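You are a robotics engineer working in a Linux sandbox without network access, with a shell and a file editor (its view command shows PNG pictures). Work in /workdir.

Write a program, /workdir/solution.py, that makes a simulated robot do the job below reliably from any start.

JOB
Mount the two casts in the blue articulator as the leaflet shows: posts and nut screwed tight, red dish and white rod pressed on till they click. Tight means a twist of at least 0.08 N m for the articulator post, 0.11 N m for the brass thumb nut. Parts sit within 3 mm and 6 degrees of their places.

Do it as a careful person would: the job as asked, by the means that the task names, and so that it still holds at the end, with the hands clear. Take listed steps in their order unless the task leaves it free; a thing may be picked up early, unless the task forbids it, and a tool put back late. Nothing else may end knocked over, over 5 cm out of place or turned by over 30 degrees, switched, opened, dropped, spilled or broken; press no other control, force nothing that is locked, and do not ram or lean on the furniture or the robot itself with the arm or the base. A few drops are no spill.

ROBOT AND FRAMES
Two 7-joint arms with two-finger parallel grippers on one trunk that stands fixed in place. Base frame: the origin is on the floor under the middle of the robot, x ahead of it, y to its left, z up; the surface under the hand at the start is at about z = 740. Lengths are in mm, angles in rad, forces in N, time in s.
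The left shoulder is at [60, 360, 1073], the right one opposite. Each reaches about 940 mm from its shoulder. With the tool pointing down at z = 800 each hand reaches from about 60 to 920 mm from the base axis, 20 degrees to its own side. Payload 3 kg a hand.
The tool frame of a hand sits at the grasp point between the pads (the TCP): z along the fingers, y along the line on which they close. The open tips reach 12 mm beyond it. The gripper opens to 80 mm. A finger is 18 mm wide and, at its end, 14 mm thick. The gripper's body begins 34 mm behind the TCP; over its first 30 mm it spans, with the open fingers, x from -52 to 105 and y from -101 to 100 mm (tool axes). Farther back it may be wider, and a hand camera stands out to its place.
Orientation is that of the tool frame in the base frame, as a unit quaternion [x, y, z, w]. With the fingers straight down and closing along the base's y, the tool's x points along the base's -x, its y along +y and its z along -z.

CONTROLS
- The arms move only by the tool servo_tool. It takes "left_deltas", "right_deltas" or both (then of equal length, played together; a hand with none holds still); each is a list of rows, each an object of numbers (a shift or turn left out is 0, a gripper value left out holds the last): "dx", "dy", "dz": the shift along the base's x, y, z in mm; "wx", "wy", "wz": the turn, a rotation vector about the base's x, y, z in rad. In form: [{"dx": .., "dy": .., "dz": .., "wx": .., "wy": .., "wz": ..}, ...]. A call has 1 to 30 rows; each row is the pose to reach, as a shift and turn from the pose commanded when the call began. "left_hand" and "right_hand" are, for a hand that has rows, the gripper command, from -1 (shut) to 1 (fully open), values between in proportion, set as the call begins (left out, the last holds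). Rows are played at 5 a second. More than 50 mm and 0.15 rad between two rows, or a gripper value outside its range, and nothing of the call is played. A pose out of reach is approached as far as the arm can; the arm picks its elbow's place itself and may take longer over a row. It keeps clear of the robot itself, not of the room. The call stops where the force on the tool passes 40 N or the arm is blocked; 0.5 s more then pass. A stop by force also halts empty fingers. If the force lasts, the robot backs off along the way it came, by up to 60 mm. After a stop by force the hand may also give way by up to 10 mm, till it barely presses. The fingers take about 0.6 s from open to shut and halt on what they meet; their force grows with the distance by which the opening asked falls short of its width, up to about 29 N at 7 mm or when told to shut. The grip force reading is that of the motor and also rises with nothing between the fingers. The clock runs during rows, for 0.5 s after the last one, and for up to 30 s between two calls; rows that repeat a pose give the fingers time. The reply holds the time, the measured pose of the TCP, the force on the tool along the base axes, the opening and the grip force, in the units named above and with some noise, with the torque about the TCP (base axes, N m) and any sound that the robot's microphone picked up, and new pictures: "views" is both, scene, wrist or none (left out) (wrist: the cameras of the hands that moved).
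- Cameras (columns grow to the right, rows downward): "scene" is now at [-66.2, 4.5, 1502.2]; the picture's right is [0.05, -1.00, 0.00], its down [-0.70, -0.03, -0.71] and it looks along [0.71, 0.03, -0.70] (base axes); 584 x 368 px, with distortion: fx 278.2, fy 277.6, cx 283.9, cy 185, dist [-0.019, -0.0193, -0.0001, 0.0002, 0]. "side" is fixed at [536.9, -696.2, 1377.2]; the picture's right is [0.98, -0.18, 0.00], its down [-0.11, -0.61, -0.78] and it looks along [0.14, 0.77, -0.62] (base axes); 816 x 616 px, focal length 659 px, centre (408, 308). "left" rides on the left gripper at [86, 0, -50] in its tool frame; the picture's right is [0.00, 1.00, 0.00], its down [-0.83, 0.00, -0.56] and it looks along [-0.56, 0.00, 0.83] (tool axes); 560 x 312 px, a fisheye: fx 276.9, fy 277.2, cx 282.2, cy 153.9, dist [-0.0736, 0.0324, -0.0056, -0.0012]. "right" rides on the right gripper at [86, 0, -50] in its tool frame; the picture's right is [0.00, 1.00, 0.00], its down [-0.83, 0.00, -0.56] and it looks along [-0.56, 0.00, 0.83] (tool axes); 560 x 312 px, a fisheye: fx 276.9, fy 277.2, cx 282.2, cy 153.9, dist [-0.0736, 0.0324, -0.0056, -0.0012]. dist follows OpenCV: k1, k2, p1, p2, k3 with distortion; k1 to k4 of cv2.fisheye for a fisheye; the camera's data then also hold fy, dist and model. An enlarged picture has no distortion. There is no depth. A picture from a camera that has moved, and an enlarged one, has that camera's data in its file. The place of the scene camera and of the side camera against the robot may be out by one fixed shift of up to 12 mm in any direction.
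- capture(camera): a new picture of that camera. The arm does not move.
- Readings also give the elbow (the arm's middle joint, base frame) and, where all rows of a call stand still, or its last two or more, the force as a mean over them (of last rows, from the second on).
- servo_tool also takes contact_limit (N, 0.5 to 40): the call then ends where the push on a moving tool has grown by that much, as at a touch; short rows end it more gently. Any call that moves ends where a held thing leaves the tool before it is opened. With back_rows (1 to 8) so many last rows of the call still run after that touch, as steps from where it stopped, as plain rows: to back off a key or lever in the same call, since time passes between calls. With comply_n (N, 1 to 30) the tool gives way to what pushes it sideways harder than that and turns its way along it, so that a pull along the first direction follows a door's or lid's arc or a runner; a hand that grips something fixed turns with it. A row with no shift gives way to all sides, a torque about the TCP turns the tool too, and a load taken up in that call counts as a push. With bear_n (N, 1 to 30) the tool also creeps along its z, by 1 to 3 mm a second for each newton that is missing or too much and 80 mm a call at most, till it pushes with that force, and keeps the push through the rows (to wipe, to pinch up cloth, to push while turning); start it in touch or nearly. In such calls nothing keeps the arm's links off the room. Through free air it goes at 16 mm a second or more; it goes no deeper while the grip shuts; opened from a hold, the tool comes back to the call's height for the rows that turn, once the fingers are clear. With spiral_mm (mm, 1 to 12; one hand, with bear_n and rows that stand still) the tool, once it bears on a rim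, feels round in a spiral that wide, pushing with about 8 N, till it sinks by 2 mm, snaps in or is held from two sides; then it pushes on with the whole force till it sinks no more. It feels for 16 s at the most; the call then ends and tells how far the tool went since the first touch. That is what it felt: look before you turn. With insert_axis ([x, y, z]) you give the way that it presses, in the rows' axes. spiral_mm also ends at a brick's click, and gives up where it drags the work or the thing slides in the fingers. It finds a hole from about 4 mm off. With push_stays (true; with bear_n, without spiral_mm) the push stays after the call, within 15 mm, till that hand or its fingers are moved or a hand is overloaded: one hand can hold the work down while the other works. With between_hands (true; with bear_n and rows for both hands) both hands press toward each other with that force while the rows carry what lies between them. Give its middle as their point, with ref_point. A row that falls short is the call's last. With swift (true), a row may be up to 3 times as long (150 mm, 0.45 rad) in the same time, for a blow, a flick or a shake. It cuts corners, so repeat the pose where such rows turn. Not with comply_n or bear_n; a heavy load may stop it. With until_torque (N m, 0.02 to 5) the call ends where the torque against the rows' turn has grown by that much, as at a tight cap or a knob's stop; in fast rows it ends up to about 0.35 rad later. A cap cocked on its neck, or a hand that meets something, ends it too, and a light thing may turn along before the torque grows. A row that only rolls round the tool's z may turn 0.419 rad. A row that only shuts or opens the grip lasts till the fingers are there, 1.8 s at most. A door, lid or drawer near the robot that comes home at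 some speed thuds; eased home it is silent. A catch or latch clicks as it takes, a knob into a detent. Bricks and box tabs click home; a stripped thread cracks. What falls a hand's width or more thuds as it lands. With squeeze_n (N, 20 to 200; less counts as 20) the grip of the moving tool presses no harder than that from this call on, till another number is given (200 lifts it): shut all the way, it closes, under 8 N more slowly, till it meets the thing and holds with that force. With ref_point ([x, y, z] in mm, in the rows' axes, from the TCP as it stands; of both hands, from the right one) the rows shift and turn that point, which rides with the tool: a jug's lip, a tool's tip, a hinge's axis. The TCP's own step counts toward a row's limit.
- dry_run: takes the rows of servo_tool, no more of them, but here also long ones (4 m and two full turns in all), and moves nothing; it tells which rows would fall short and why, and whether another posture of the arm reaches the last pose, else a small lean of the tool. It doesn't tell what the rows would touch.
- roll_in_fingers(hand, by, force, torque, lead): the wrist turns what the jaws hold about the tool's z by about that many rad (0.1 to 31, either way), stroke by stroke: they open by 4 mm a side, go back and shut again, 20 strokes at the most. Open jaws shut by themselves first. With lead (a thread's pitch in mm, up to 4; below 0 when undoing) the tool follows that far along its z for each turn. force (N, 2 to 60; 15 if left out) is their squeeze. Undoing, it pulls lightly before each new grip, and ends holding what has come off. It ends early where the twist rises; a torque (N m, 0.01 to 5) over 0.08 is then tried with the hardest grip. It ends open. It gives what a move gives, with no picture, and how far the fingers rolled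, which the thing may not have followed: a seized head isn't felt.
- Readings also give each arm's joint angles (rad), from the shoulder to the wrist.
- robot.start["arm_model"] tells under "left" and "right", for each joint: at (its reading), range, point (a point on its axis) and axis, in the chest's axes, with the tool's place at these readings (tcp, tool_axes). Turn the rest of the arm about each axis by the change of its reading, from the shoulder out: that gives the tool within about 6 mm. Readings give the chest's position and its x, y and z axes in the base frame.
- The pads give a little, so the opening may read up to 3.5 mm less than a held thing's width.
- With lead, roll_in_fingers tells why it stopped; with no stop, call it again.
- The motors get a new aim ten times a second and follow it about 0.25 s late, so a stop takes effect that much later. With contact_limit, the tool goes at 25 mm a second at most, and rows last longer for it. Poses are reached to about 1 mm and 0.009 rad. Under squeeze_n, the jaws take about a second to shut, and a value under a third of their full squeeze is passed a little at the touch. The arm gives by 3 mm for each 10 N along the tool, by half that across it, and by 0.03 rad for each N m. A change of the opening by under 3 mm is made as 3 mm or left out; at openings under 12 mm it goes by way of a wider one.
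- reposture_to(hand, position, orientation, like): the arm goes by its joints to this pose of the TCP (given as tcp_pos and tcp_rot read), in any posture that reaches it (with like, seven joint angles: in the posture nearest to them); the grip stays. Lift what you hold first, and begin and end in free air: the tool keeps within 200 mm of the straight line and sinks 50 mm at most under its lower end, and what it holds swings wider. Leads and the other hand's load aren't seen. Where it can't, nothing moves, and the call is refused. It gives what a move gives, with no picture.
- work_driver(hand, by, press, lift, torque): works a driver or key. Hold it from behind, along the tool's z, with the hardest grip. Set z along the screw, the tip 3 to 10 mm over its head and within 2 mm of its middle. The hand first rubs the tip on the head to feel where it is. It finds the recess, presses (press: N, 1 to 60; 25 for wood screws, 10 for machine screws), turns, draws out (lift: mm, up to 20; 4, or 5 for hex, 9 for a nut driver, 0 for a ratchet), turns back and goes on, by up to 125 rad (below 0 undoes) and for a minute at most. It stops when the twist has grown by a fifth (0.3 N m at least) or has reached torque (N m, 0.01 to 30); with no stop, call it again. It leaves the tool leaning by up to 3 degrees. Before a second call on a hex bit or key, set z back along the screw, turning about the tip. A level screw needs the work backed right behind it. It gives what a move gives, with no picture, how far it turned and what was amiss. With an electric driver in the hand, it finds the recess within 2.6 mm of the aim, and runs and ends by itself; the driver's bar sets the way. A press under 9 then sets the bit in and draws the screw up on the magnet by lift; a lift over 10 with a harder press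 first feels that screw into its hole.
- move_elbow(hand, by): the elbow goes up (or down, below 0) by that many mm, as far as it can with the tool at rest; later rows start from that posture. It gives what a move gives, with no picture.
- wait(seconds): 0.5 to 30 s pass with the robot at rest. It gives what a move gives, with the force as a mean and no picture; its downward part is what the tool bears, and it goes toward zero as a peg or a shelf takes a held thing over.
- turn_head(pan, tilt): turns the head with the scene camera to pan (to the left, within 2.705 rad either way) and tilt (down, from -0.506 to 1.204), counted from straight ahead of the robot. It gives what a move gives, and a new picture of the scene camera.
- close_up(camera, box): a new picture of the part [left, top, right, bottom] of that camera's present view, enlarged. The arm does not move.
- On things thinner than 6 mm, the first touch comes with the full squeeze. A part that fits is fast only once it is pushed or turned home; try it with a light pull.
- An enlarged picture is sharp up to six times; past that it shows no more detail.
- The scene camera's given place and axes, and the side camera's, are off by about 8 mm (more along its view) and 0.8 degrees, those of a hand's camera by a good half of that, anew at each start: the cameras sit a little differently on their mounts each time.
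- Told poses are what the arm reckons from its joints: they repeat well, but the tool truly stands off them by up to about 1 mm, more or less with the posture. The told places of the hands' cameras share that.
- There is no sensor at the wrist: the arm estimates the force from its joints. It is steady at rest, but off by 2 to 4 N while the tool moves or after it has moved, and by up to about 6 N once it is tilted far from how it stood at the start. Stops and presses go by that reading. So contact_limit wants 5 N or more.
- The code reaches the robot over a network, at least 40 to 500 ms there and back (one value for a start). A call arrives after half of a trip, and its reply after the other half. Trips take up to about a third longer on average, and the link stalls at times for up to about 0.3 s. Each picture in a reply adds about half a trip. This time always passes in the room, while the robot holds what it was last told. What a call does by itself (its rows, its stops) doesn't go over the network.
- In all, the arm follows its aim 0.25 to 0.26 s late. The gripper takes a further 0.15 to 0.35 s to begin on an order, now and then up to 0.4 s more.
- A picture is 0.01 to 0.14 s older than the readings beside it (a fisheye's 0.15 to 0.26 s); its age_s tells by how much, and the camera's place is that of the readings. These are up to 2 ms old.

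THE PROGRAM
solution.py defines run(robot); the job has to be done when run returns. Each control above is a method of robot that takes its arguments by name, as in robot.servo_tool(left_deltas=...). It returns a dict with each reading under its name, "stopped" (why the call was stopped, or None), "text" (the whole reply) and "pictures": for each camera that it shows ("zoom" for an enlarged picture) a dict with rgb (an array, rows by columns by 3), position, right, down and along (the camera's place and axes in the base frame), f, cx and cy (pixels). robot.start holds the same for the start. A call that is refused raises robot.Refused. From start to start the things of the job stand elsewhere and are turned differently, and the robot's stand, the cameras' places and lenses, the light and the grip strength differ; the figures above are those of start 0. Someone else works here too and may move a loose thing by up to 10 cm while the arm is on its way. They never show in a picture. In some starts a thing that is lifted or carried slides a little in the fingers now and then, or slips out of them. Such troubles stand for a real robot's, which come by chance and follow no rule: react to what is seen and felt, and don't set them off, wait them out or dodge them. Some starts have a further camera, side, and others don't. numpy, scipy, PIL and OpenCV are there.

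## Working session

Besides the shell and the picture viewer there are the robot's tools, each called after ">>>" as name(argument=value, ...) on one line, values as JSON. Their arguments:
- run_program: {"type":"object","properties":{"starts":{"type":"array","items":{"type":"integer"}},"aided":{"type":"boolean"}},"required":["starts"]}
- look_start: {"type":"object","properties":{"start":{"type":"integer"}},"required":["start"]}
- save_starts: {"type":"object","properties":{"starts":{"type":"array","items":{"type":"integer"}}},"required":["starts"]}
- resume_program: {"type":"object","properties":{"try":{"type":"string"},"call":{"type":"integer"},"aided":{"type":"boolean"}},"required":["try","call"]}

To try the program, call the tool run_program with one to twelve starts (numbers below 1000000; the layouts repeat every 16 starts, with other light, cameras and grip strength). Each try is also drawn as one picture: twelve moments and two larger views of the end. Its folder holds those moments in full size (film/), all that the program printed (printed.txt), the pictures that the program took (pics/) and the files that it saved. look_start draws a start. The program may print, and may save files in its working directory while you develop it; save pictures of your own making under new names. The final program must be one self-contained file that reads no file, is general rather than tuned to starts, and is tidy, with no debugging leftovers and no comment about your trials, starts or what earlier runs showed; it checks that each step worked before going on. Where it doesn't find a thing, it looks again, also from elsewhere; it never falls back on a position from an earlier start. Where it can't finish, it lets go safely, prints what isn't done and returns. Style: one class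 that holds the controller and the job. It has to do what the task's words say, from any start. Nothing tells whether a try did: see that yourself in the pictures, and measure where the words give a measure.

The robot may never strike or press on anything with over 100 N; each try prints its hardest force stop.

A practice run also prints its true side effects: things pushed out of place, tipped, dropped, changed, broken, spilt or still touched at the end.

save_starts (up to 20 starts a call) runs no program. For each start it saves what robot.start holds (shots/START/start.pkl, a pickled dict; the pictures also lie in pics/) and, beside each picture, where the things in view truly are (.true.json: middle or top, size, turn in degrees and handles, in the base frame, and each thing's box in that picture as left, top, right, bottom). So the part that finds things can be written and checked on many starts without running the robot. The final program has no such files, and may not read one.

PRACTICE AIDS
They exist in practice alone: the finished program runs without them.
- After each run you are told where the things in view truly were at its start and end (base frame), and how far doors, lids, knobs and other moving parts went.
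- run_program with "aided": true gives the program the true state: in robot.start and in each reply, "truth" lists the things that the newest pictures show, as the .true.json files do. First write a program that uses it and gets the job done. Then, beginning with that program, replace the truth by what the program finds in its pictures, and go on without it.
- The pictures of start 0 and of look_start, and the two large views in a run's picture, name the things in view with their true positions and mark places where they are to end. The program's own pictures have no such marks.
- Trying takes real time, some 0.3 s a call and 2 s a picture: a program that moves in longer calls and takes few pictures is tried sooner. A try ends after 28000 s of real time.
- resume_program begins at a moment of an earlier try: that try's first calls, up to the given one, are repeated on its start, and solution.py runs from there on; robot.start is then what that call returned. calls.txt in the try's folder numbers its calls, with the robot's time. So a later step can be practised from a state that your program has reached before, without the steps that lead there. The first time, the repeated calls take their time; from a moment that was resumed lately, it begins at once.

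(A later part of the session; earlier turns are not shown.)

```bash
cd /workdir && wc -l src/*.py dev.py build.py && cat dev.py && cat build.py
```

```text
   96 src/arm.py
  197 src/find.py
  221 src/geo.py
   17 src/head.py
  616 src/job.py
  149 src/parts.py
  287 src/plan.py
  213 src/sight.py
   57 dev.py
    6 build.py
 1859 total
# dev tracing
import time as _t, pickle as _p, traceback as _tb, re as _re, builtins as _b, sys as _sys
_L=open('log.txt','w'); _M=[None]; _V=[]
def _log(*a):
    m=_M[0]; _b.print('%6.0f'%(m.state['time'] if m else 0),*a,file=_L,flush=True)
def print(*a): _log('PRINT',*a)
def _f(p):
    return '(%.1f %.1f %.1f|y%.1f l%.1f)'%(*p[:3,3],heading(p),lean(p))
def _tl(p): return '(%.1f %.1f %.1f|y%.0f t%.1f)'%(*p[:3,3],heading(p@DOWN),tilts(p))
class _Robot:
    def __init__(s,r): s._r=r; s.start=r.start; s.Refused=r.Refused; s.n=0
    def __getattr__(s,k):
        f=getattr(s._r,k)
        def g(**a):
            r=f(**a); s.n+=1
            x=[l for l in r['text'].split('\n') if l and not _re.match(r'(time|left_|right_|chest|head |stops so far|picture|zoom|scene|left|right|side)',l)]
            if (r['stopped'] or x) and k not in('close_up','capture','turn_head'):
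                h=a.get('hand') or ('left' if 'left_deltas' in a else 'right')
                _log('   #%d'%s.n,k[:5],{q:v for q,v in a.items() if 'deltas' not in q and q!='hand'},np.round(r[h+'_tcp_pos'],1),'F',np.round(r[h+'_ft_force']),'w',r[h+'_gripper_width'],'|',' / '.join(x)[:260])
            return r
        return g
_j0=judged; _fit0=fit
def judged(kind,start,views,*a,**k):
    r=_j0(kind,start,views,*a,**k); c=_sys._getframe(1).f_code.co_name
    if c not in('<genexpr>','best_fit'):
        d=inv(start)@r.pose; _log('     fit',c,kind,len(views),'%.2f/%.2f'%(r.edges,r.score),_f(r.pose),'d',d[:3,3].round(1))
        for v in views: v.drawn=getattr(v,'drawn',{}); v.drawn[kind]=r.pose
    return r
def fit(model,start,views,*a,**k):
    r=_fit0(model,start,views,*a,**k)
    if _sys._getframe(1).f_code.co_name=='weigh_up':
        T=_M[0].tool(_M[0].load.hand); d=inv(T)@r[0]@inv(start)@T; _log('     held %.2f'%r[1],d[:3,3].round(1),(rotvec(d)/DEG).round(1)); views[0].drawn={_M[0].load.kind:r[0]}
    return r
def _wrap(name):
    f=getattr(Mounting,name)
    def g(s,*a,**k):
        arg=' '.join(getattr(x,'name',None) or getattr(x,'kind',None) or (x if isinstance(x,str) else '') for x in a)
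        if name=='take': p=a[0]; arg=f'{p.part.kind} {p.hand} cost{p.cost:.1f} {_tl(p.part.pose@p.grasp)} -> {_tl(p.goal@p.grasp)} open{p.opening:.0f} aside{p.aside}'
        if name not in('shoot','creep','check'): _log('#%d'%s.robot.n,name,arg)
        r=f(s,*a,**k)
        if name=='shoot': r.n=s.robot.n; _V.append(r)
        if name=='take': _log('     width',s.load.width)
        if name=='creep': _log('     creep short %.1f'%r,_tl(s.tool(a[0])))
        if name=='insert': _log('     insert',r,(s.tool(a[1])[:3,3]-a[2][:3,3]).round(1))
        if name=='check': _log('     CHECK',a[0].name,_f(inv(s.seat(a[0]))@s.mounted[a[0].name].pose),'nominal',_f(inv(seats(s.frame.pose)[a[0].name])@s.mounted[a[0].name].pose))
        if name=='take_stock': _log(*[f'{t.kind}{"LOST"*t.lost}{_f(t.pose)}' for t in s.things])
        return r
    setattr(Mounting,name,g)
for _n in 'survey take_stock search take set_down relay draw_frame_near insert place check screw press shoot creep untangle'.split(): _wrap(_n)
def run(robot):
    m=_M[0]=Mounting(_Robot(robot)); t=_t.time()
    try: m.run()
    except Exception: _log(_tb.format_exc()); _b.print('CRASH',_tb.format_exc()[-400:])
    _log('real %.0f s, cpu %.0f s'%(_t.time()-t,_t.process_time()))
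    for v in _V: v.cache={}; v.carried=[]
    _p.dump(dict(views=_V,things=m.things),open('views.pkl','wb'))
    _b.print(''.join(l for l in open('log.txt') if 'PRINT' in l)[-700:])
import sys,os
names=[n for n in('head','geo','arm','parts','sight','find','plan','job') if os.path.exists(f'/workdir/src/{n}.py')]
s='\n\n\n'.join(open(f'/workdir/src/{n}.py').read().strip('\n') for n in names)+'\n'
open('/workdir/sol.py','w').write(s)
for extra in sys.argv[1:]: s+='\n\n'+open(extra).read()
open('/workdir/solution.py','w').write(s)
```

```bash
cd /workdir && cat src/job.py
```

```text
# ---------------------------------------------------------------- the controller and the job

ROW_KEYS = ("dx", "dy", "dz", "wx", "wy", "wz")
SURVEY_ORDER = ("bow", "orange plate", "bite record", "dish", "lower cast", "upper cast", "black plate", "nut",
                "post", "post", "guide pin", "rod", "cast board")
SEEN = 0.24
ATTEMPTS = 6


class Setback(Exception):
    """Something went otherwise than planned, and the step has to be begun anew."""


def thing(kind, where):
    return Record(kind=kind, pose=where, step=None, failed=[], lost=False)


def raised(tool, height):
    return pose((0, 0, height)) @ tool


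class Mounting:
    """Drives the two arms through the leaflet's steps."""

    def __init__(self, robot):
        self.robot = robot
        self.state = dict(robot.start)
        self.fisheyes = {hand: robot.capture(camera=hand)["pictures"][hand] for hand in SIDES}
        self.lenses = {name: Record(mount=np.eye(4), gain=np.ones(3)) for name in (*SIDES, "scene")}
        self.active = None
        self.load = None
        self.things = []
        self.mounted = {}
        self.fast = set()
        self.clutter = np.zeros((0, 3))
        self.area = self.wood = None
        self.assembly_views = {hand: [] for hand in SIDES}

    # ------------------------------------------------------------ what is known

    @property
    def frame(self):
        return self.mounted["frame"]

    def others(self, *left_out):
        left_out += (self.load.part,) if self.load else ()
        return [one for one in self.things if not one.lost and not any(one is other for other in left_out)]

    def world(self, *left_out):
        return surroundings(self.others(*left_out), self.clutter)

    def scenery(self, *left_out):
        return [(MODELS[one.kind], one.pose) for one in self.others(*left_out)]

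    def loose(self, kind=None):
        return [one for one in self.things if not one.step and one.kind in GRIPS and kind in (None, one.kind)]

    def seat(self, one):
        """Where a step's part belongs, going by the part that it goes on."""
        base = self.mounted[one.base].pose
        nominal = seats(self.frame.pose)[one.base]
        return pose((*base[:2, 3], nominal[2, 3])) @ spin(heading(base)) @ one.place

    # ------------------------------------------------------------ moving

    def note(self, reply):
        self.state.update(reply)
        return reply

    def tool(self, hand):
        return pose(self.state[hand + "_tcp_pos"], Rotation.from_quat(self.state[hand + "_tcp_rot"]).as_matrix())

    def opening(self, hand):
        return self.state[hand + "_gripper_width"]

    def play(self, hand, poses, **options):
        """Sends the tool through the poses. Returns why it stopped early, or None."""
        base = self.tool(hand)
        for first in range(0, len(poses), 30):
            chunk = poses[first:first + 30]
            rows = [dict(zip(ROW_KEYS, map(float, np.r_[p[:3, 3] - base[:3, 3], rotvec(p @ inv(base))]))) for p in chunk]
            stopped = self.note(self.robot.servo_tool(**{hand + "_deltas": rows}, **options))["stopped"]
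            if stopped:
                break
            base = chunk[-1]
        if self.load and self.opening(hand) < self.load.width - 6:
            self.load.part.lost = True
            self.load.part.pose = self.tool(hand) @ self.load.held
            kind, self.load = self.load.kind, None
            raise Setback(f"the {kind} slipped out of the fingers")
        return stopped

    def glide(self, hand, *goals, pace=35, **options):
        poses = [self.tool(hand)]
        for goal in goals:
            poses += stations(hand, poses[-1], goal, pace) + [goal]
        return self.play(hand, poses[1:], **options)

    def miss(self, hand, goal):
        """How far the tool is off a pose, counting a degree as a millimetre."""
        tool = self.tool(hand)
        return max(norm(tool[:3, 3] - goal[:3, 3]), norm(rotvec(tool @ inv(goal))) / DEG)

    def travel(self, hand, goal, opening=None):
        """Moves through free air, by a way that keeps clear of all known things."""
        if self.active not in (hand, None):
            self.park(self.active)
        self.active = hand
        joints = self.state[hand + "_joint angles"]
        if max(abs(joints[0]), abs(joints[2])) > 1.8:
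            self.untangle(hand)
        options = {} if opening is None else {hand + "_hand": float(opening / 40 - 1)}
        stops = route(self.world(), hand, self.tool(hand), goal, max(self.opening(hand), opening or 0), self.load)
        stopped = self.glide(hand, *stops, pace=25 if self.load else 38, **options)
        if not stopped and self.miss(hand, goal) > 2:
            stopped = self.glide(hand, goal)
        if stopped or self.miss(hand, goal) > 4:
            self.untangle(hand)
            raise Setback(f"the {hand} arm didn't get there ({stopped or 'out of reach'})")

    def untangle(self, hand):
        """Rises, and takes an easy posture there."""
        tool = self.tool(hand)
        self.glide(hand, raised(tool, max(TABLE + 300 - tool[2, 3], 0)))
        self.reposture(hand, within_reach(hand, pose((max(tool[0, 3], 620), tool[1, 3], TABLE + 330)) @ DOWN))

    def reposture(self, hand, tool):
        turn = Rotation.from_matrix(tool[:3, :3]).as_quat()
        self.note(self.robot.reposture_to(hand=hand, position=tool[:3, 3].tolist(), orientation=turn.tolist(), like=EASY_JOINTS))

    def park(self, hand):
        self.travel(hand, parking(hand))
        self.active = None

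    def creep(self, hand, goal, limit=7.0):
        """Moves straight and ever more slowly to a pose, and stops at a touch. Returns how far it stayed short."""
        start = self.tool(hand)
        length = norm(goal[:3, 3] - start[:3, 3])
        left = [0.0, 0.0]
        while left[0] < length:
            left.insert(0, left[0] + np.clip(0.25 * left[0], 1.3, 5))
        turn = rotvec(start @ inv(goal))
        way = [nudge(goal, np.r_[start[:3, 3] - goal[:3, 3], turn] * rest / max(length, 1e-3)) for rest in left[1:]]
        self.play(hand, way, contact_limit=limit)
        return float((goal[:3, 3] - self.tool(hand)[:3, 3]) @ unit(goal[:3, 3] - start[:3, 3]))

    def set_fingers(self, hand, width):
        self.play(hand, [self.tool(hand)], **{hand + "_hand": float(np.clip(width / 40 - 1, -1, 1))})

    # ------------------------------------------------------------ looking

    def shoot(self, hand, point, radius):
        """An enlarged picture of what lies within a radius of a point."""
        lens = self.lenses[hand]
        local = carry(inv(self.tool(hand) @ CAMERA @ lens.mount), point)
        half = np.clip(radius * norm(local) / local[2] ** 2, 0.17, 0.75)
        box = fisheye_box(self.fisheyes[hand], local[:2] / local[2], half)
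        view = make_view(self.robot.close_up(camera=hand, box=box)["pictures"]["zoom"], lens, self.opening(hand))
        view.carried = [(MODELS[self.load.kind], self.tool(hand) @ self.load.held)] if self.load else []
        return view

    def look(self, hand, part, radius, earlier=(), toward=None, slope=30):
        """Takes a picture of a part from a free place that sees it well, and otherwise than the earlier views."""
        here = self.tool(hand) if self.active == hand else parking(hand)
        tool = plan_look(hand, part, radius, earlier, [here, here if toward is None else toward], slope,
                         self.world(), self.scenery(part), self.load)
        if tool is None:
            raise Setback(f"found no place to look at the {part.kind} from")
        self.travel(hand, tool)
        return self.shoot(hand, carry(part.pose, MODELS[part.kind].middle), radius)

    def nearer_hand(self, part):
        return min(SIDES, key=lambda hand: norm(part.pose[:3, 3] - shoulder(hand)) - 60 * (hand == self.active))

    def find_frame(self):
        """The frame's rough place, from the head's camera."""
        area = np.array([(300, -700), (1200, 700)])
        for pan, tilt in ((0, 0.78), (0.5, 0.78), (-0.5, 0.78), (0, 1.0)):
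            height, width = self.note(self.robot.turn_head(pan=pan, tilt=tilt))["pictures"]["scene"]["rgb"].shape[:2]
            box = [int(v) for v in (0.25 * width, 0.25 * height, 0.75 * width, 0.75 * height)]
            view = make_view(self.robot.close_up(camera="scene", box=box)["pictures"]["zoom"], self.lenses["scene"])
            found = find("frame", [view], area, [])
            if found and found.score > 0.15:
                return found.pose
        raise Setback("the blue frame isn't in sight")

    def sweep(self, hand, middle):
        """Pictures from above of one side of the table."""
        views = []
        for aside in (420, 290, 160, 30):
            point = np.array([middle[0] - 50, middle[1] + aside * SIDES[hand], TABLE])
            self.travel(hand, within_reach(hand, vantage(point, 340, 0, 10)))
            views.append(self.shoot(hand, point, 225))
        return views

    def survey(self):
        """Finds the frame, calibrates the hand cameras on it, and finds the other things."""
        for hand in SIDES:
            self.reposture(hand, parking(hand))
        where = self.find_frame()
        views = []
        for hand in SIDES:
            fingers = []
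            for width in (30, 80):
                self.set_fingers(hand, width)
                fingers.append(self.shoot(hand, self.tool(hand)[:3, 3], width / 2 + 18))
            self.lenses[hand].gain = white_balance(fingers[-1])
            above = self.sweep(hand, where[:3, 3])
            found = find("frame", above, square(where[:3, 3], 150), [])
            if not found or found.score < 0.1:
                raise Setback("the blue frame isn't where it seemed to be")
            around = []
            for azimuth, slope in ((25, 35), (-35, 50), (-70, 20), (-130, 25)):
                point = found.pose[:3, 3] + 15 * UP
                self.travel(hand, within_reach(hand, vantage(point, 300, azimuth * SIDES[hand], slope)))
                around.append(self.shoot(hand, point, 135))
            where, score = calibrate(self.lenses[hand], found.pose, around + above[2:], fingers)
            if score < 0.35:
                raise Setback(f"the {hand} camera couldn't be calibrated")
            views += above + around[:2]
        self.take_stock(where, views)

    def take_stock(self, frame, views):
        self.things = [thing("frame", pose((*frame[:2, 3], TABLE)) @ spin(heading(frame)))]
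        self.things[0].step, self.mounted["frame"] = "frame", self.things[0]
        self.area = np.array([frame[:2, 3] - (300, 600), frame[:2, 3] + (260, 600)])
        for kind in SURVEY_ORDER:
            found = find_any_way(kind, views, self.area + [(20, 80), (-60, -80)], self.scenery())
            if kind in BOARDS and (not found or found.score < 0.1):
                continue
            self.things.append(thing(kind, found.pose if found else frame))
            self.things[-1].lost = kind not in BOARDS and (not found or found.score < SEEN)
        pin = self.loose("guide pin")[0]
        if not pin.lost and lean(pin.pose) < 10:
            starts = [pose((*pin.pose[:2, 3], TABLE + 8)) @ spin(yaw) @ inv(pose(PIN_HOLDER)) for yaw in range(0, 360, 6)]
            self.things.append(thing("parts board", best_fit("parts board", starts, views, self.scenery()).pose))
        self.wood, covered = bare_table(views, self.area)
        self.clutter = clutter_points(covered & ~footprints(self.others(), self.area, covered.shape, 12), self.area)
        self.wood |= footprints([self.frame], self.area, covered.shape, 10)
        world = self.world()
        for part in self.loose():
            part.pose = settled(part.kind, part.pose, world)

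    def measure(self, part, views, leeway=None):
        """Fits a loose part anew to views of its place. Says whether it is there, also in the last of them."""
        scenery, model = self.scenery(part), MODELS[part.kind]
        fits = [judged(part.kind, part.pose, views, scenery, (6, 4, 2.5, 1.5), leeway_of(5, 4, 8, 10)),
                find(part.kind, views, square(carry(part.pose, model.middle), model.radius + 20), scenery)]
        best = max(filter(None, fits), key=lambda one: one.score)
        last = judged(part.kind, best.pose, views[-1:], scenery, (1.5,), leeway_of(1, 1, 1, 1))
        if best.score < SEEN or last.score < 0.55 * best.score:
            return False
        part.pose = settled(part.kind, best.pose, self.world(part))
        return True

    def search(self, part):
        """Looks for a part that isn't where it was: first around that place, then all over the table."""
        part.lost = True
        middle = carry(part.pose, MODELS[part.kind].middle)
        around = thing("dish", pose((*middle[:2], TABLE + 10)))
        hand, views = self.nearer_hand(around), []
        for _ in range(3):
            views.append(self.look(hand, around, 190, views, slope=15))
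        found = find_any_way(part.kind, views, square(middle, 210), self.scenery())
        if not found or found.score < SEEN:
            for hand in SIDES:
                views += self.sweep(hand, self.area.mean(0))
            found = find_any_way(part.kind, views, self.area, self.scenery())
        if not found or found.score < SEEN - 0.04:
            raise Setback(f"the {part.kind} isn't in sight")
        part.pose, part.lost = settled(part.kind, found.pose, self.world()), False

    def follow_frame(self, views):
        """Fits the frame anew and takes all that is on it along. Returns how far it moved, or None if it isn't there."""
        scenery = self.scenery(self.frame)
        found = judged("frame", self.frame.pose, views, scenery, (8, 4, 2, 1.5), leeway_of(8, 0.7, 0.1, 5))
        if found.score < SEEN - 0.04:
            return None
        moved = pose(found.pose[:3, 3]) @ spin(heading(found.pose)) @ inv(self.frame.pose)
        for part in self.mounted.values():
            part.pose = moved @ part.pose
        return max(norm(carry(moved, corner) - corner) for corner in carry(self.frame.pose, [(-70, 0, 0), (70, 0, 0)]))

    def view_assembly(self, hand, views=(), part=None):
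        """Two fresh views of the frame and what is on it; the frame is fitted to them."""
        views, part = list(views), part or self.frame
        while len(views) < 2:
            views.append(self.look(hand, part, 110, views, slope=45))
        if self.follow_frame(views) is None:
            before = self.frame.pose
            self.search(self.frame)
            moved, self.frame.pose = self.frame.pose @ inv(before), before
            for one in self.mounted.values():
                one.pose = moved @ one.pose
            raise Setback("the frame has moved")
        self.assembly_views[hand] = views
        return views

    # ------------------------------------------------------------ handling

    def reach_for(self, planner):
        """Plans a carry, looks at the part from close by, and plans again. Ends over the part."""
< truncated lines 303-328 >
... "_hand": float(plan.opening / 40 - 1)})
        short = self.creep(hand, tool)
        if short < 3.5:
            if short > 0.8:
                self.glide(hand, self.tool(hand) @ pose((0, 0, -1)))
            self.set_fingers(hand, 0)
        if short >= 3.5 or not -4.5 < self.opening(hand) - plan.width < 3.5:
            part.failed.append(tool)
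            self.set_fingers(hand, plan.opening)
            self.glide(hand, tool @ pose((0, 0, -STAND_OFF)), pace=10)
            raise Setback(f"the fingers didn't get hold of the {part.kind}")
        held = inv(self.tool(hand)) @ pose(tool[:3, 1] * plan.aside) @ part.pose
        self.load = Record(part=part, kind=part.kind, held=held, width=self.opening(hand), hand=hand)

    def lift(self, hand):
        height = 55 if self.load.kind == "guide pin" else 25
        self.glide(hand, raised(self.tool(hand), height), pace=6)

    def weigh_up(self, view):
        """Fits the held part to a view; it may have slid or turned between the pads."""
        load, tool = self.load, self.tool(self.load.hand)
        view.carried = []
        pivot = tool @ pose((0, 0, 2.5))
        where, score = fit(MODELS[load.kind], tool @ load.held, [view], (), (6, 4, 2.5, 1.5, 1),
                           np.array([1.5, 0.7, 2, 1.5 * DEG, 5 * DEG, 1.5 * DEG]), pivot)
        if score > 0.15:
            load.held = inv(tool) @ where
        view.carried = [(MODELS[load.kind], tool @ load.held)]

    def let_go(self):
        """Opens the fingers a little and backs off along them."""
        load, hand = self.load, self.load.hand
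        load.part.pose, self.load = self.tool(hand) @ load.held, None
        self.set_fingers(hand, min(load.width + 10, 80))
        self.glide(hand, self.tool(hand) @ pose((0, 0, -STAND_OFF)), pace=9)

    def set_down(self, rest):
        """Puts the held part down on the table or a board."""
        hand = self.load.hand
        self.travel(hand, raised(rest @ inv(self.load.held), 25))
        self.weigh_up(self.shoot(hand, carry(self.tool(hand) @ self.load.held, MODELS[self.load.kind].middle),
                                 MODELS[self.load.kind].radius + 15))
        self.glide(hand, raised(rest @ inv(self.load.held), 12), pace=8)
        self.creep(hand, raised(rest @ inv(self.load.held), -2.5), 5.5)
        self.let_go()

    def spots_for(self, part, world, *ghosts):
        room = flat_room(self.wood, self.area, self.others() + list(ghosts))
        return free_spots(room, self.area, world, norm(MODELS[part.kind].high[:2] - MODELS[part.kind].low[:2]) / 2 + 10)

    def relay(self, part, one):
        """Moves a part to a free spot from which it can be taken well to its seat."""
        later = self.rehearsal(one, part)
        after = surroundings(self.others(part) + [ghost for ghost in later if ghost.step], self.clutter)
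        first = plan_relay(part, seats(self.frame.pose)[one.name], self.world(), after, surroundings(later, self.clutter),
                           self.spots_for(part, after, *later))
        if not first:
            return False
        rests = alike(part.kind, first.goal)
        plan = self.reach_for(lambda _=None, hand=first.hand, near=None: first if near is None else plan_carry(
            part, rests, self.world(), self.world(part), (hand,), near=near))
        self.take(plan)
        self.lift(plan.hand)
        self.set_down(plan.goal)
        return True

    def rehearsal(self, one, part):
        """The other things as they will stand when it is a step's turn."""
        places, things = seats(self.frame.pose), self.others(part)
        for earlier in STEPS[:STEPS.index(one)]:
            if earlier.name not in self.mounted:
                taken = next((other for other in things if other.kind == earlier.kind and not other.step), None)
                ghost = thing(earlier.kind, places[earlier.name])
                ghost.step = earlier.name
                things = [other for other in things if other is not taken] + [ghost]
        return things

    # ------------------------------------------------------------ the steps

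    def draw_frame_near(self):
        """Slides the frame toward the robot by its front peg, till the screws are within reach from above."""
        room = ndimage.binary_erosion(self.wood, iterations=6) & ~footprints(self.others(self.frame), self.area, self.wood.shape, 5)
        def free(points):
            cells = np.rint((points[:, :2] - self.area[0]) / GRID).astype(int)
            return room[tuple(np.clip(cells[:, ::-1], 0, np.array(room.shape) - 1).T)]
        distance = plan_pull(self.frame.pose, self.world(self.frame), free)
        if distance < 15:
            return
        def planner(_=None, hand=None, near=None):
            return plan_carry(self.frame, [self.frame.pose @ pose((-distance, 0, 0))], self.world(), self.world(self.frame),
                              (hand,) if hand else tuple(SIDES), near=near)
        plan = self.reach_for(planner)
        self.take(plan)
        self.glide(plan.hand, pose(plan.goal[:3, 3] - self.frame.pose[:3, 3]) @ self.tool(plan.hand), pace=5)
        self.let_go()
        self.view_assembly(plan.hand)

    def plan_step(self, one, part=None, hand=None, near=None):
        plans = [plan_carry(each, alike(one.kind, self.seat(one)), self.world(), self.world(each),
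                            (hand,) if hand else tuple(SIDES), near=near) for each in ([part] if part else self.loose(one.kind))]
        return min(filter(None, plans), key=lambda plan: plan.cost, default=None)

    def aim(self, one, plan):
        """Hovers over the seat, and measures both it and the held part. Returns the tool pose that seats it."""
        hand, model = plan.hand, MODELS[one.kind]
        turn = heading(inv(self.seat(one)) @ plan.goal)
        for _ in range(3):
            goal = self.seat(one) @ spin(turn) @ inv(self.load.held)
            self.travel(hand, raised(goal, one.depth + HOVER))
            bottom, top = self.seat(one)[:3, 3] + one.depth * UP, self.tool(hand)[:3, 3]
            view = self.shoot(hand, (bottom + top) / 2, max(model.radius, norm(top - bottom) / 2, 50) + 25)
            self.weigh_up(view)
            moved = self.follow_frame([view])
            if moved is None or moved > 3:
                self.view_assembly(hand)
                continue
            views = self.assembly_views[hand] + [view]
            self.follow_frame(views)
            if one.base != "frame":
                self.refit(self.mounted[one.base], views)
            better = self.seat(one) @ spin(turn) @ inv(self.load.held)
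            if norm(better[:3, 3] - goal[:3, 3]) < 6 and norm(rotvec(better @ inv(goal))) < 4 * DEG:
                return better
        raise Setback(f"couldn't line the {one.name} up with its place")

    def refit(self, part, views):
        found = judged(part.kind, part.pose, views, self.scenery(part), (2.5, 1.5, 1), leeway_of(1.5, 0.7, 0.5, 2))
        if found.score > 0.15:
            part.pose = found.pose

    def insert(self, one, hand, goal):
        """Lowers the held part into its seat, feeling for it if it stops on the rim."""
        hover = raised(goal, one.depth + HOVER / 2)
        for _ in range(2):
            if self.miss(hand, hover) > 0.4:
                self.glide(hand, hover, pace=8)
        self.assembly_views = {side: [] for side in SIDES}
        fastened = one.twist or one.click
        enough = one.depth - 3.5 if fastened else 2.0
        if one.depth > 30 and self.creep(hand, raised(goal, one.depth - 8)) < 2:
            self.creep(hand, raised(goal, -2))
        elif one.depth <= 30:
            self.creep(hand, raised(goal, -2))
        for _ in range(2):
            if self.tool(hand)[2, 3] - goal[2, 3] > enough:
                self.play(hand, [self.tool(hand)] * 3, bear_n=9, spiral_mm=4, insert_axis=[0, 0, -1])
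                self.creep(hand, raised(self.tool(hand), goal[2, 3] - self.tool(hand)[2, 3] - 2), 5.5)
        return self.tool(hand)[2, 3] - goal[2, 3] <= enough

    def push(self, hand, depth):
        """Presses straight down till it clicks or holds firm. Says whether it clicked."""
        start = self.tool(hand)
        self.play(hand, [raised(start, -z) for z in np.linspace(0, depth + 9, 21)[1:]], contact_limit=29)
        clicked = "snap" in self.state["text"] or "click" in self.state["text"]
        self.glide(hand, raised(self.tool(hand), 3), pace=2)
        return clicked

    def place(self, one):
        """Takes a step's part and puts it on its seat."""
        for part in self.loose(one.kind):
            if part.lost:
                self.search(part)
        plan = self.plan_step(one)
        if not plan and any(self.relay(part, one) for part in self.loose(one.kind)):
            plan = self.plan_step(one)
        if plan and len(self.assembly_views[plan.hand]) < 2:
            self.view_assembly(plan.hand)
        plan = self.reach_for(lambda part=None, hand=None, near=None: plan if near is None else self.plan_step(one, part, hand, near))
        self.take(plan)
        self.lift(plan.hand)
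        for _ in range(3):
            goal = self.aim(one, plan)
            if self.insert(one, plan.hand, goal) or one.depth < 6:
                break
            self.glide(plan.hand, raised(goal, one.depth + HOVER), pace=6)
            self.view_assembly(plan.hand)
        else:
            raise Setback(f"the {one.name} didn't go on")
        if one.click and self.push(plan.hand, self.tool(plan.hand)[2, 3] - goal[2, 3]):
            self.fast.add(one.name)
        self.let_go()
        plan.part.step, self.mounted[one.name] = one.name, plan.part
        self.check(one, plan.hand, [self.shoot(plan.hand, carry(plan.part.pose, MODELS[one.kind].middle), 110)])

    def check(self, one, hand, views=()):
        """Looks whether a step's part sits in its place. Returns how high over it."""
        part = self.mounted[one.name]
        views = self.view_assembly(hand, views, part)
        found = judged(part.kind, part.pose, views, self.scenery(part), (5, 3, 2, 1.5), leeway_of(4, 3, 4, 6))
        off = inv(self.seat(one)) @ found.pose
        middle = MODELS[one.kind].middle * UP
        loosely = one.depth - 2.5 if (one.twist or one.click) and one.name not in self.fast else 2.5
        part.pose = found.pose
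        if (found.score < 0.15 or norm((carry(off, middle) - middle)[:2]) > 2.6 or off[2, 3] > loosely or lean(off) > 5
                or PERIOD[one.kind] and abs(wrap(heading(off), PERIOD[one.kind])) > 5):
            part.step, part.lost = None, found.score < SEEN
            del self.mounted[one.name]
            self.fast.discard(one.name)
            raise Setback(f"the {one.name} doesn't sit in its place")
        turn = round(heading(off) / 180) * 180 if PERIOD[one.kind] else heading(off)
        part.pose = part.pose @ spin(-turn)
        return off[2, 3]

    def screw(self, one):
        """Turns a step's part down from straight above till it is tight."""
        part = self.mounted[one.name]
        hand = plan_screwing(one.kind, self.seat(one), self.world(part))[1]
        if len(self.assembly_views[hand]) < 2:
            self.check(one, hand)
        height, width = SCREW_GRIP[one.kind]
        tool = upright_tool(hand, self.seat(one)[:3, 3] + (height + np.clip(part.pose[2, 3] - self.seat(one)[2, 3], 0, 6)) * UP)
        self.travel(hand, raised(tool, STAND_OFF), width + 12)
        self.assembly_views = {side: [] for side in SIDES}
        tight = 0
        if self.creep(hand, tool) < 3:
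            for _ in range(6):
                reply = self.note(self.robot.roll_in_fingers(hand=hand, by=25, force=20, torque=one.twist, lead=1))
                tight += "rose to the torque" in reply["text"]
                if tight == 2 or reply["stopped"] and "rose to the torque" not in reply["text"]:
                    break
        self.set_fingers(hand, width + 12)
        self.glide(hand, raised(self.tool(hand), STAND_OFF), pace=9)
        if tight == 2:
            self.fast.add(one.name)
        self.check(one, hand)
        if tight < 2:
            raise Setback(f"the {one.name} isn't tight")

    def press(self, one):
        """Presses a step's part home with the tips of the shut fingers."""
        part = self.mounted[one.name]
        top = part.pose[:3, 3] + (MODELS[one.kind].high[2] + 12) * UP
        world = nearby(self.world(part), top, 200)
        _, hand, roll = min((float(strain(hand, upright_tool(hand, top, roll))) + hazard(world, hand, upright_tool(hand, top, roll), 0),
                             hand, roll) for hand in SIDES for roll in range(-120, 121, 30))
        tool = upright_tool(hand, top, roll)
        self.travel(hand, raised(tool, 20), 0)
        self.assembly_views = {side: [] for side in SIDES}
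        self.creep(hand, raised(tool, -5))
        clicked = self.push(hand, max(part.pose[2, 3] - self.seat(one)[2, 3], 0))
        self.glide(hand, raised(tool, STAND_OFF), pace=9)
        if self.check(one, hand) > 1.2 and not clicked:
            raise Setback(f"the {one.name} hasn't clicked")
        self.fast.add(one.name)

    def carry_out(self, one):
        if one.name not in self.mounted:
            self.place(one)
        if one.twist and one.name not in self.fast:
            self.screw(one)
        if one.click and one.name not in self.fast:
            self.press(one)

    def free_hand(self):
        """Puts down whatever is still held."""
        if self.load:
            part, hand = self.load.part, self.load.hand
            world = self.world()
            level_part = self.tool(hand) @ self.load.held
            for spot in self.spots_for(part, world):
                rest = pose(spot - (*level_part[:2, 3], carry(level_part, MODELS[part.kind].coarse)[:, 2].min())) @ level_part
                tool = rest @ inv(self.load.held)
                if np.isfinite(strain(hand, tool) + hazard(world, hand, tool, self.load.width + 10)):
                    return self.set_down(rest)
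            self.set_down(part.pose)

    def persist(self, name, action):
        """Does something, and begins it anew after a setback. Says whether it came to its end."""
        for _ in range(ATTEMPTS):
            try:
                self.free_hand()
                action()
                return True
            except (Setback, self.robot.Refused) as trouble:
                print(f"{name}: {trouble}")
        return False

    def run(self):
        ready = self.persist("survey", self.survey) and self.persist("frame", self.draw_frame_near)
        undone = list(STEPS)
        while ready and undone and self.persist(undone[0].name, lambda: self.carry_out(undone[0])):
            undone.pop(0)
        if self.active:
            self.persist("hands", lambda: self.park(self.active))
        print("Not done: " + ", ".join(one.name for one in undone) if undone else "The casts are mounted.")


def run(robot):
    Mounting(robot).run()
```

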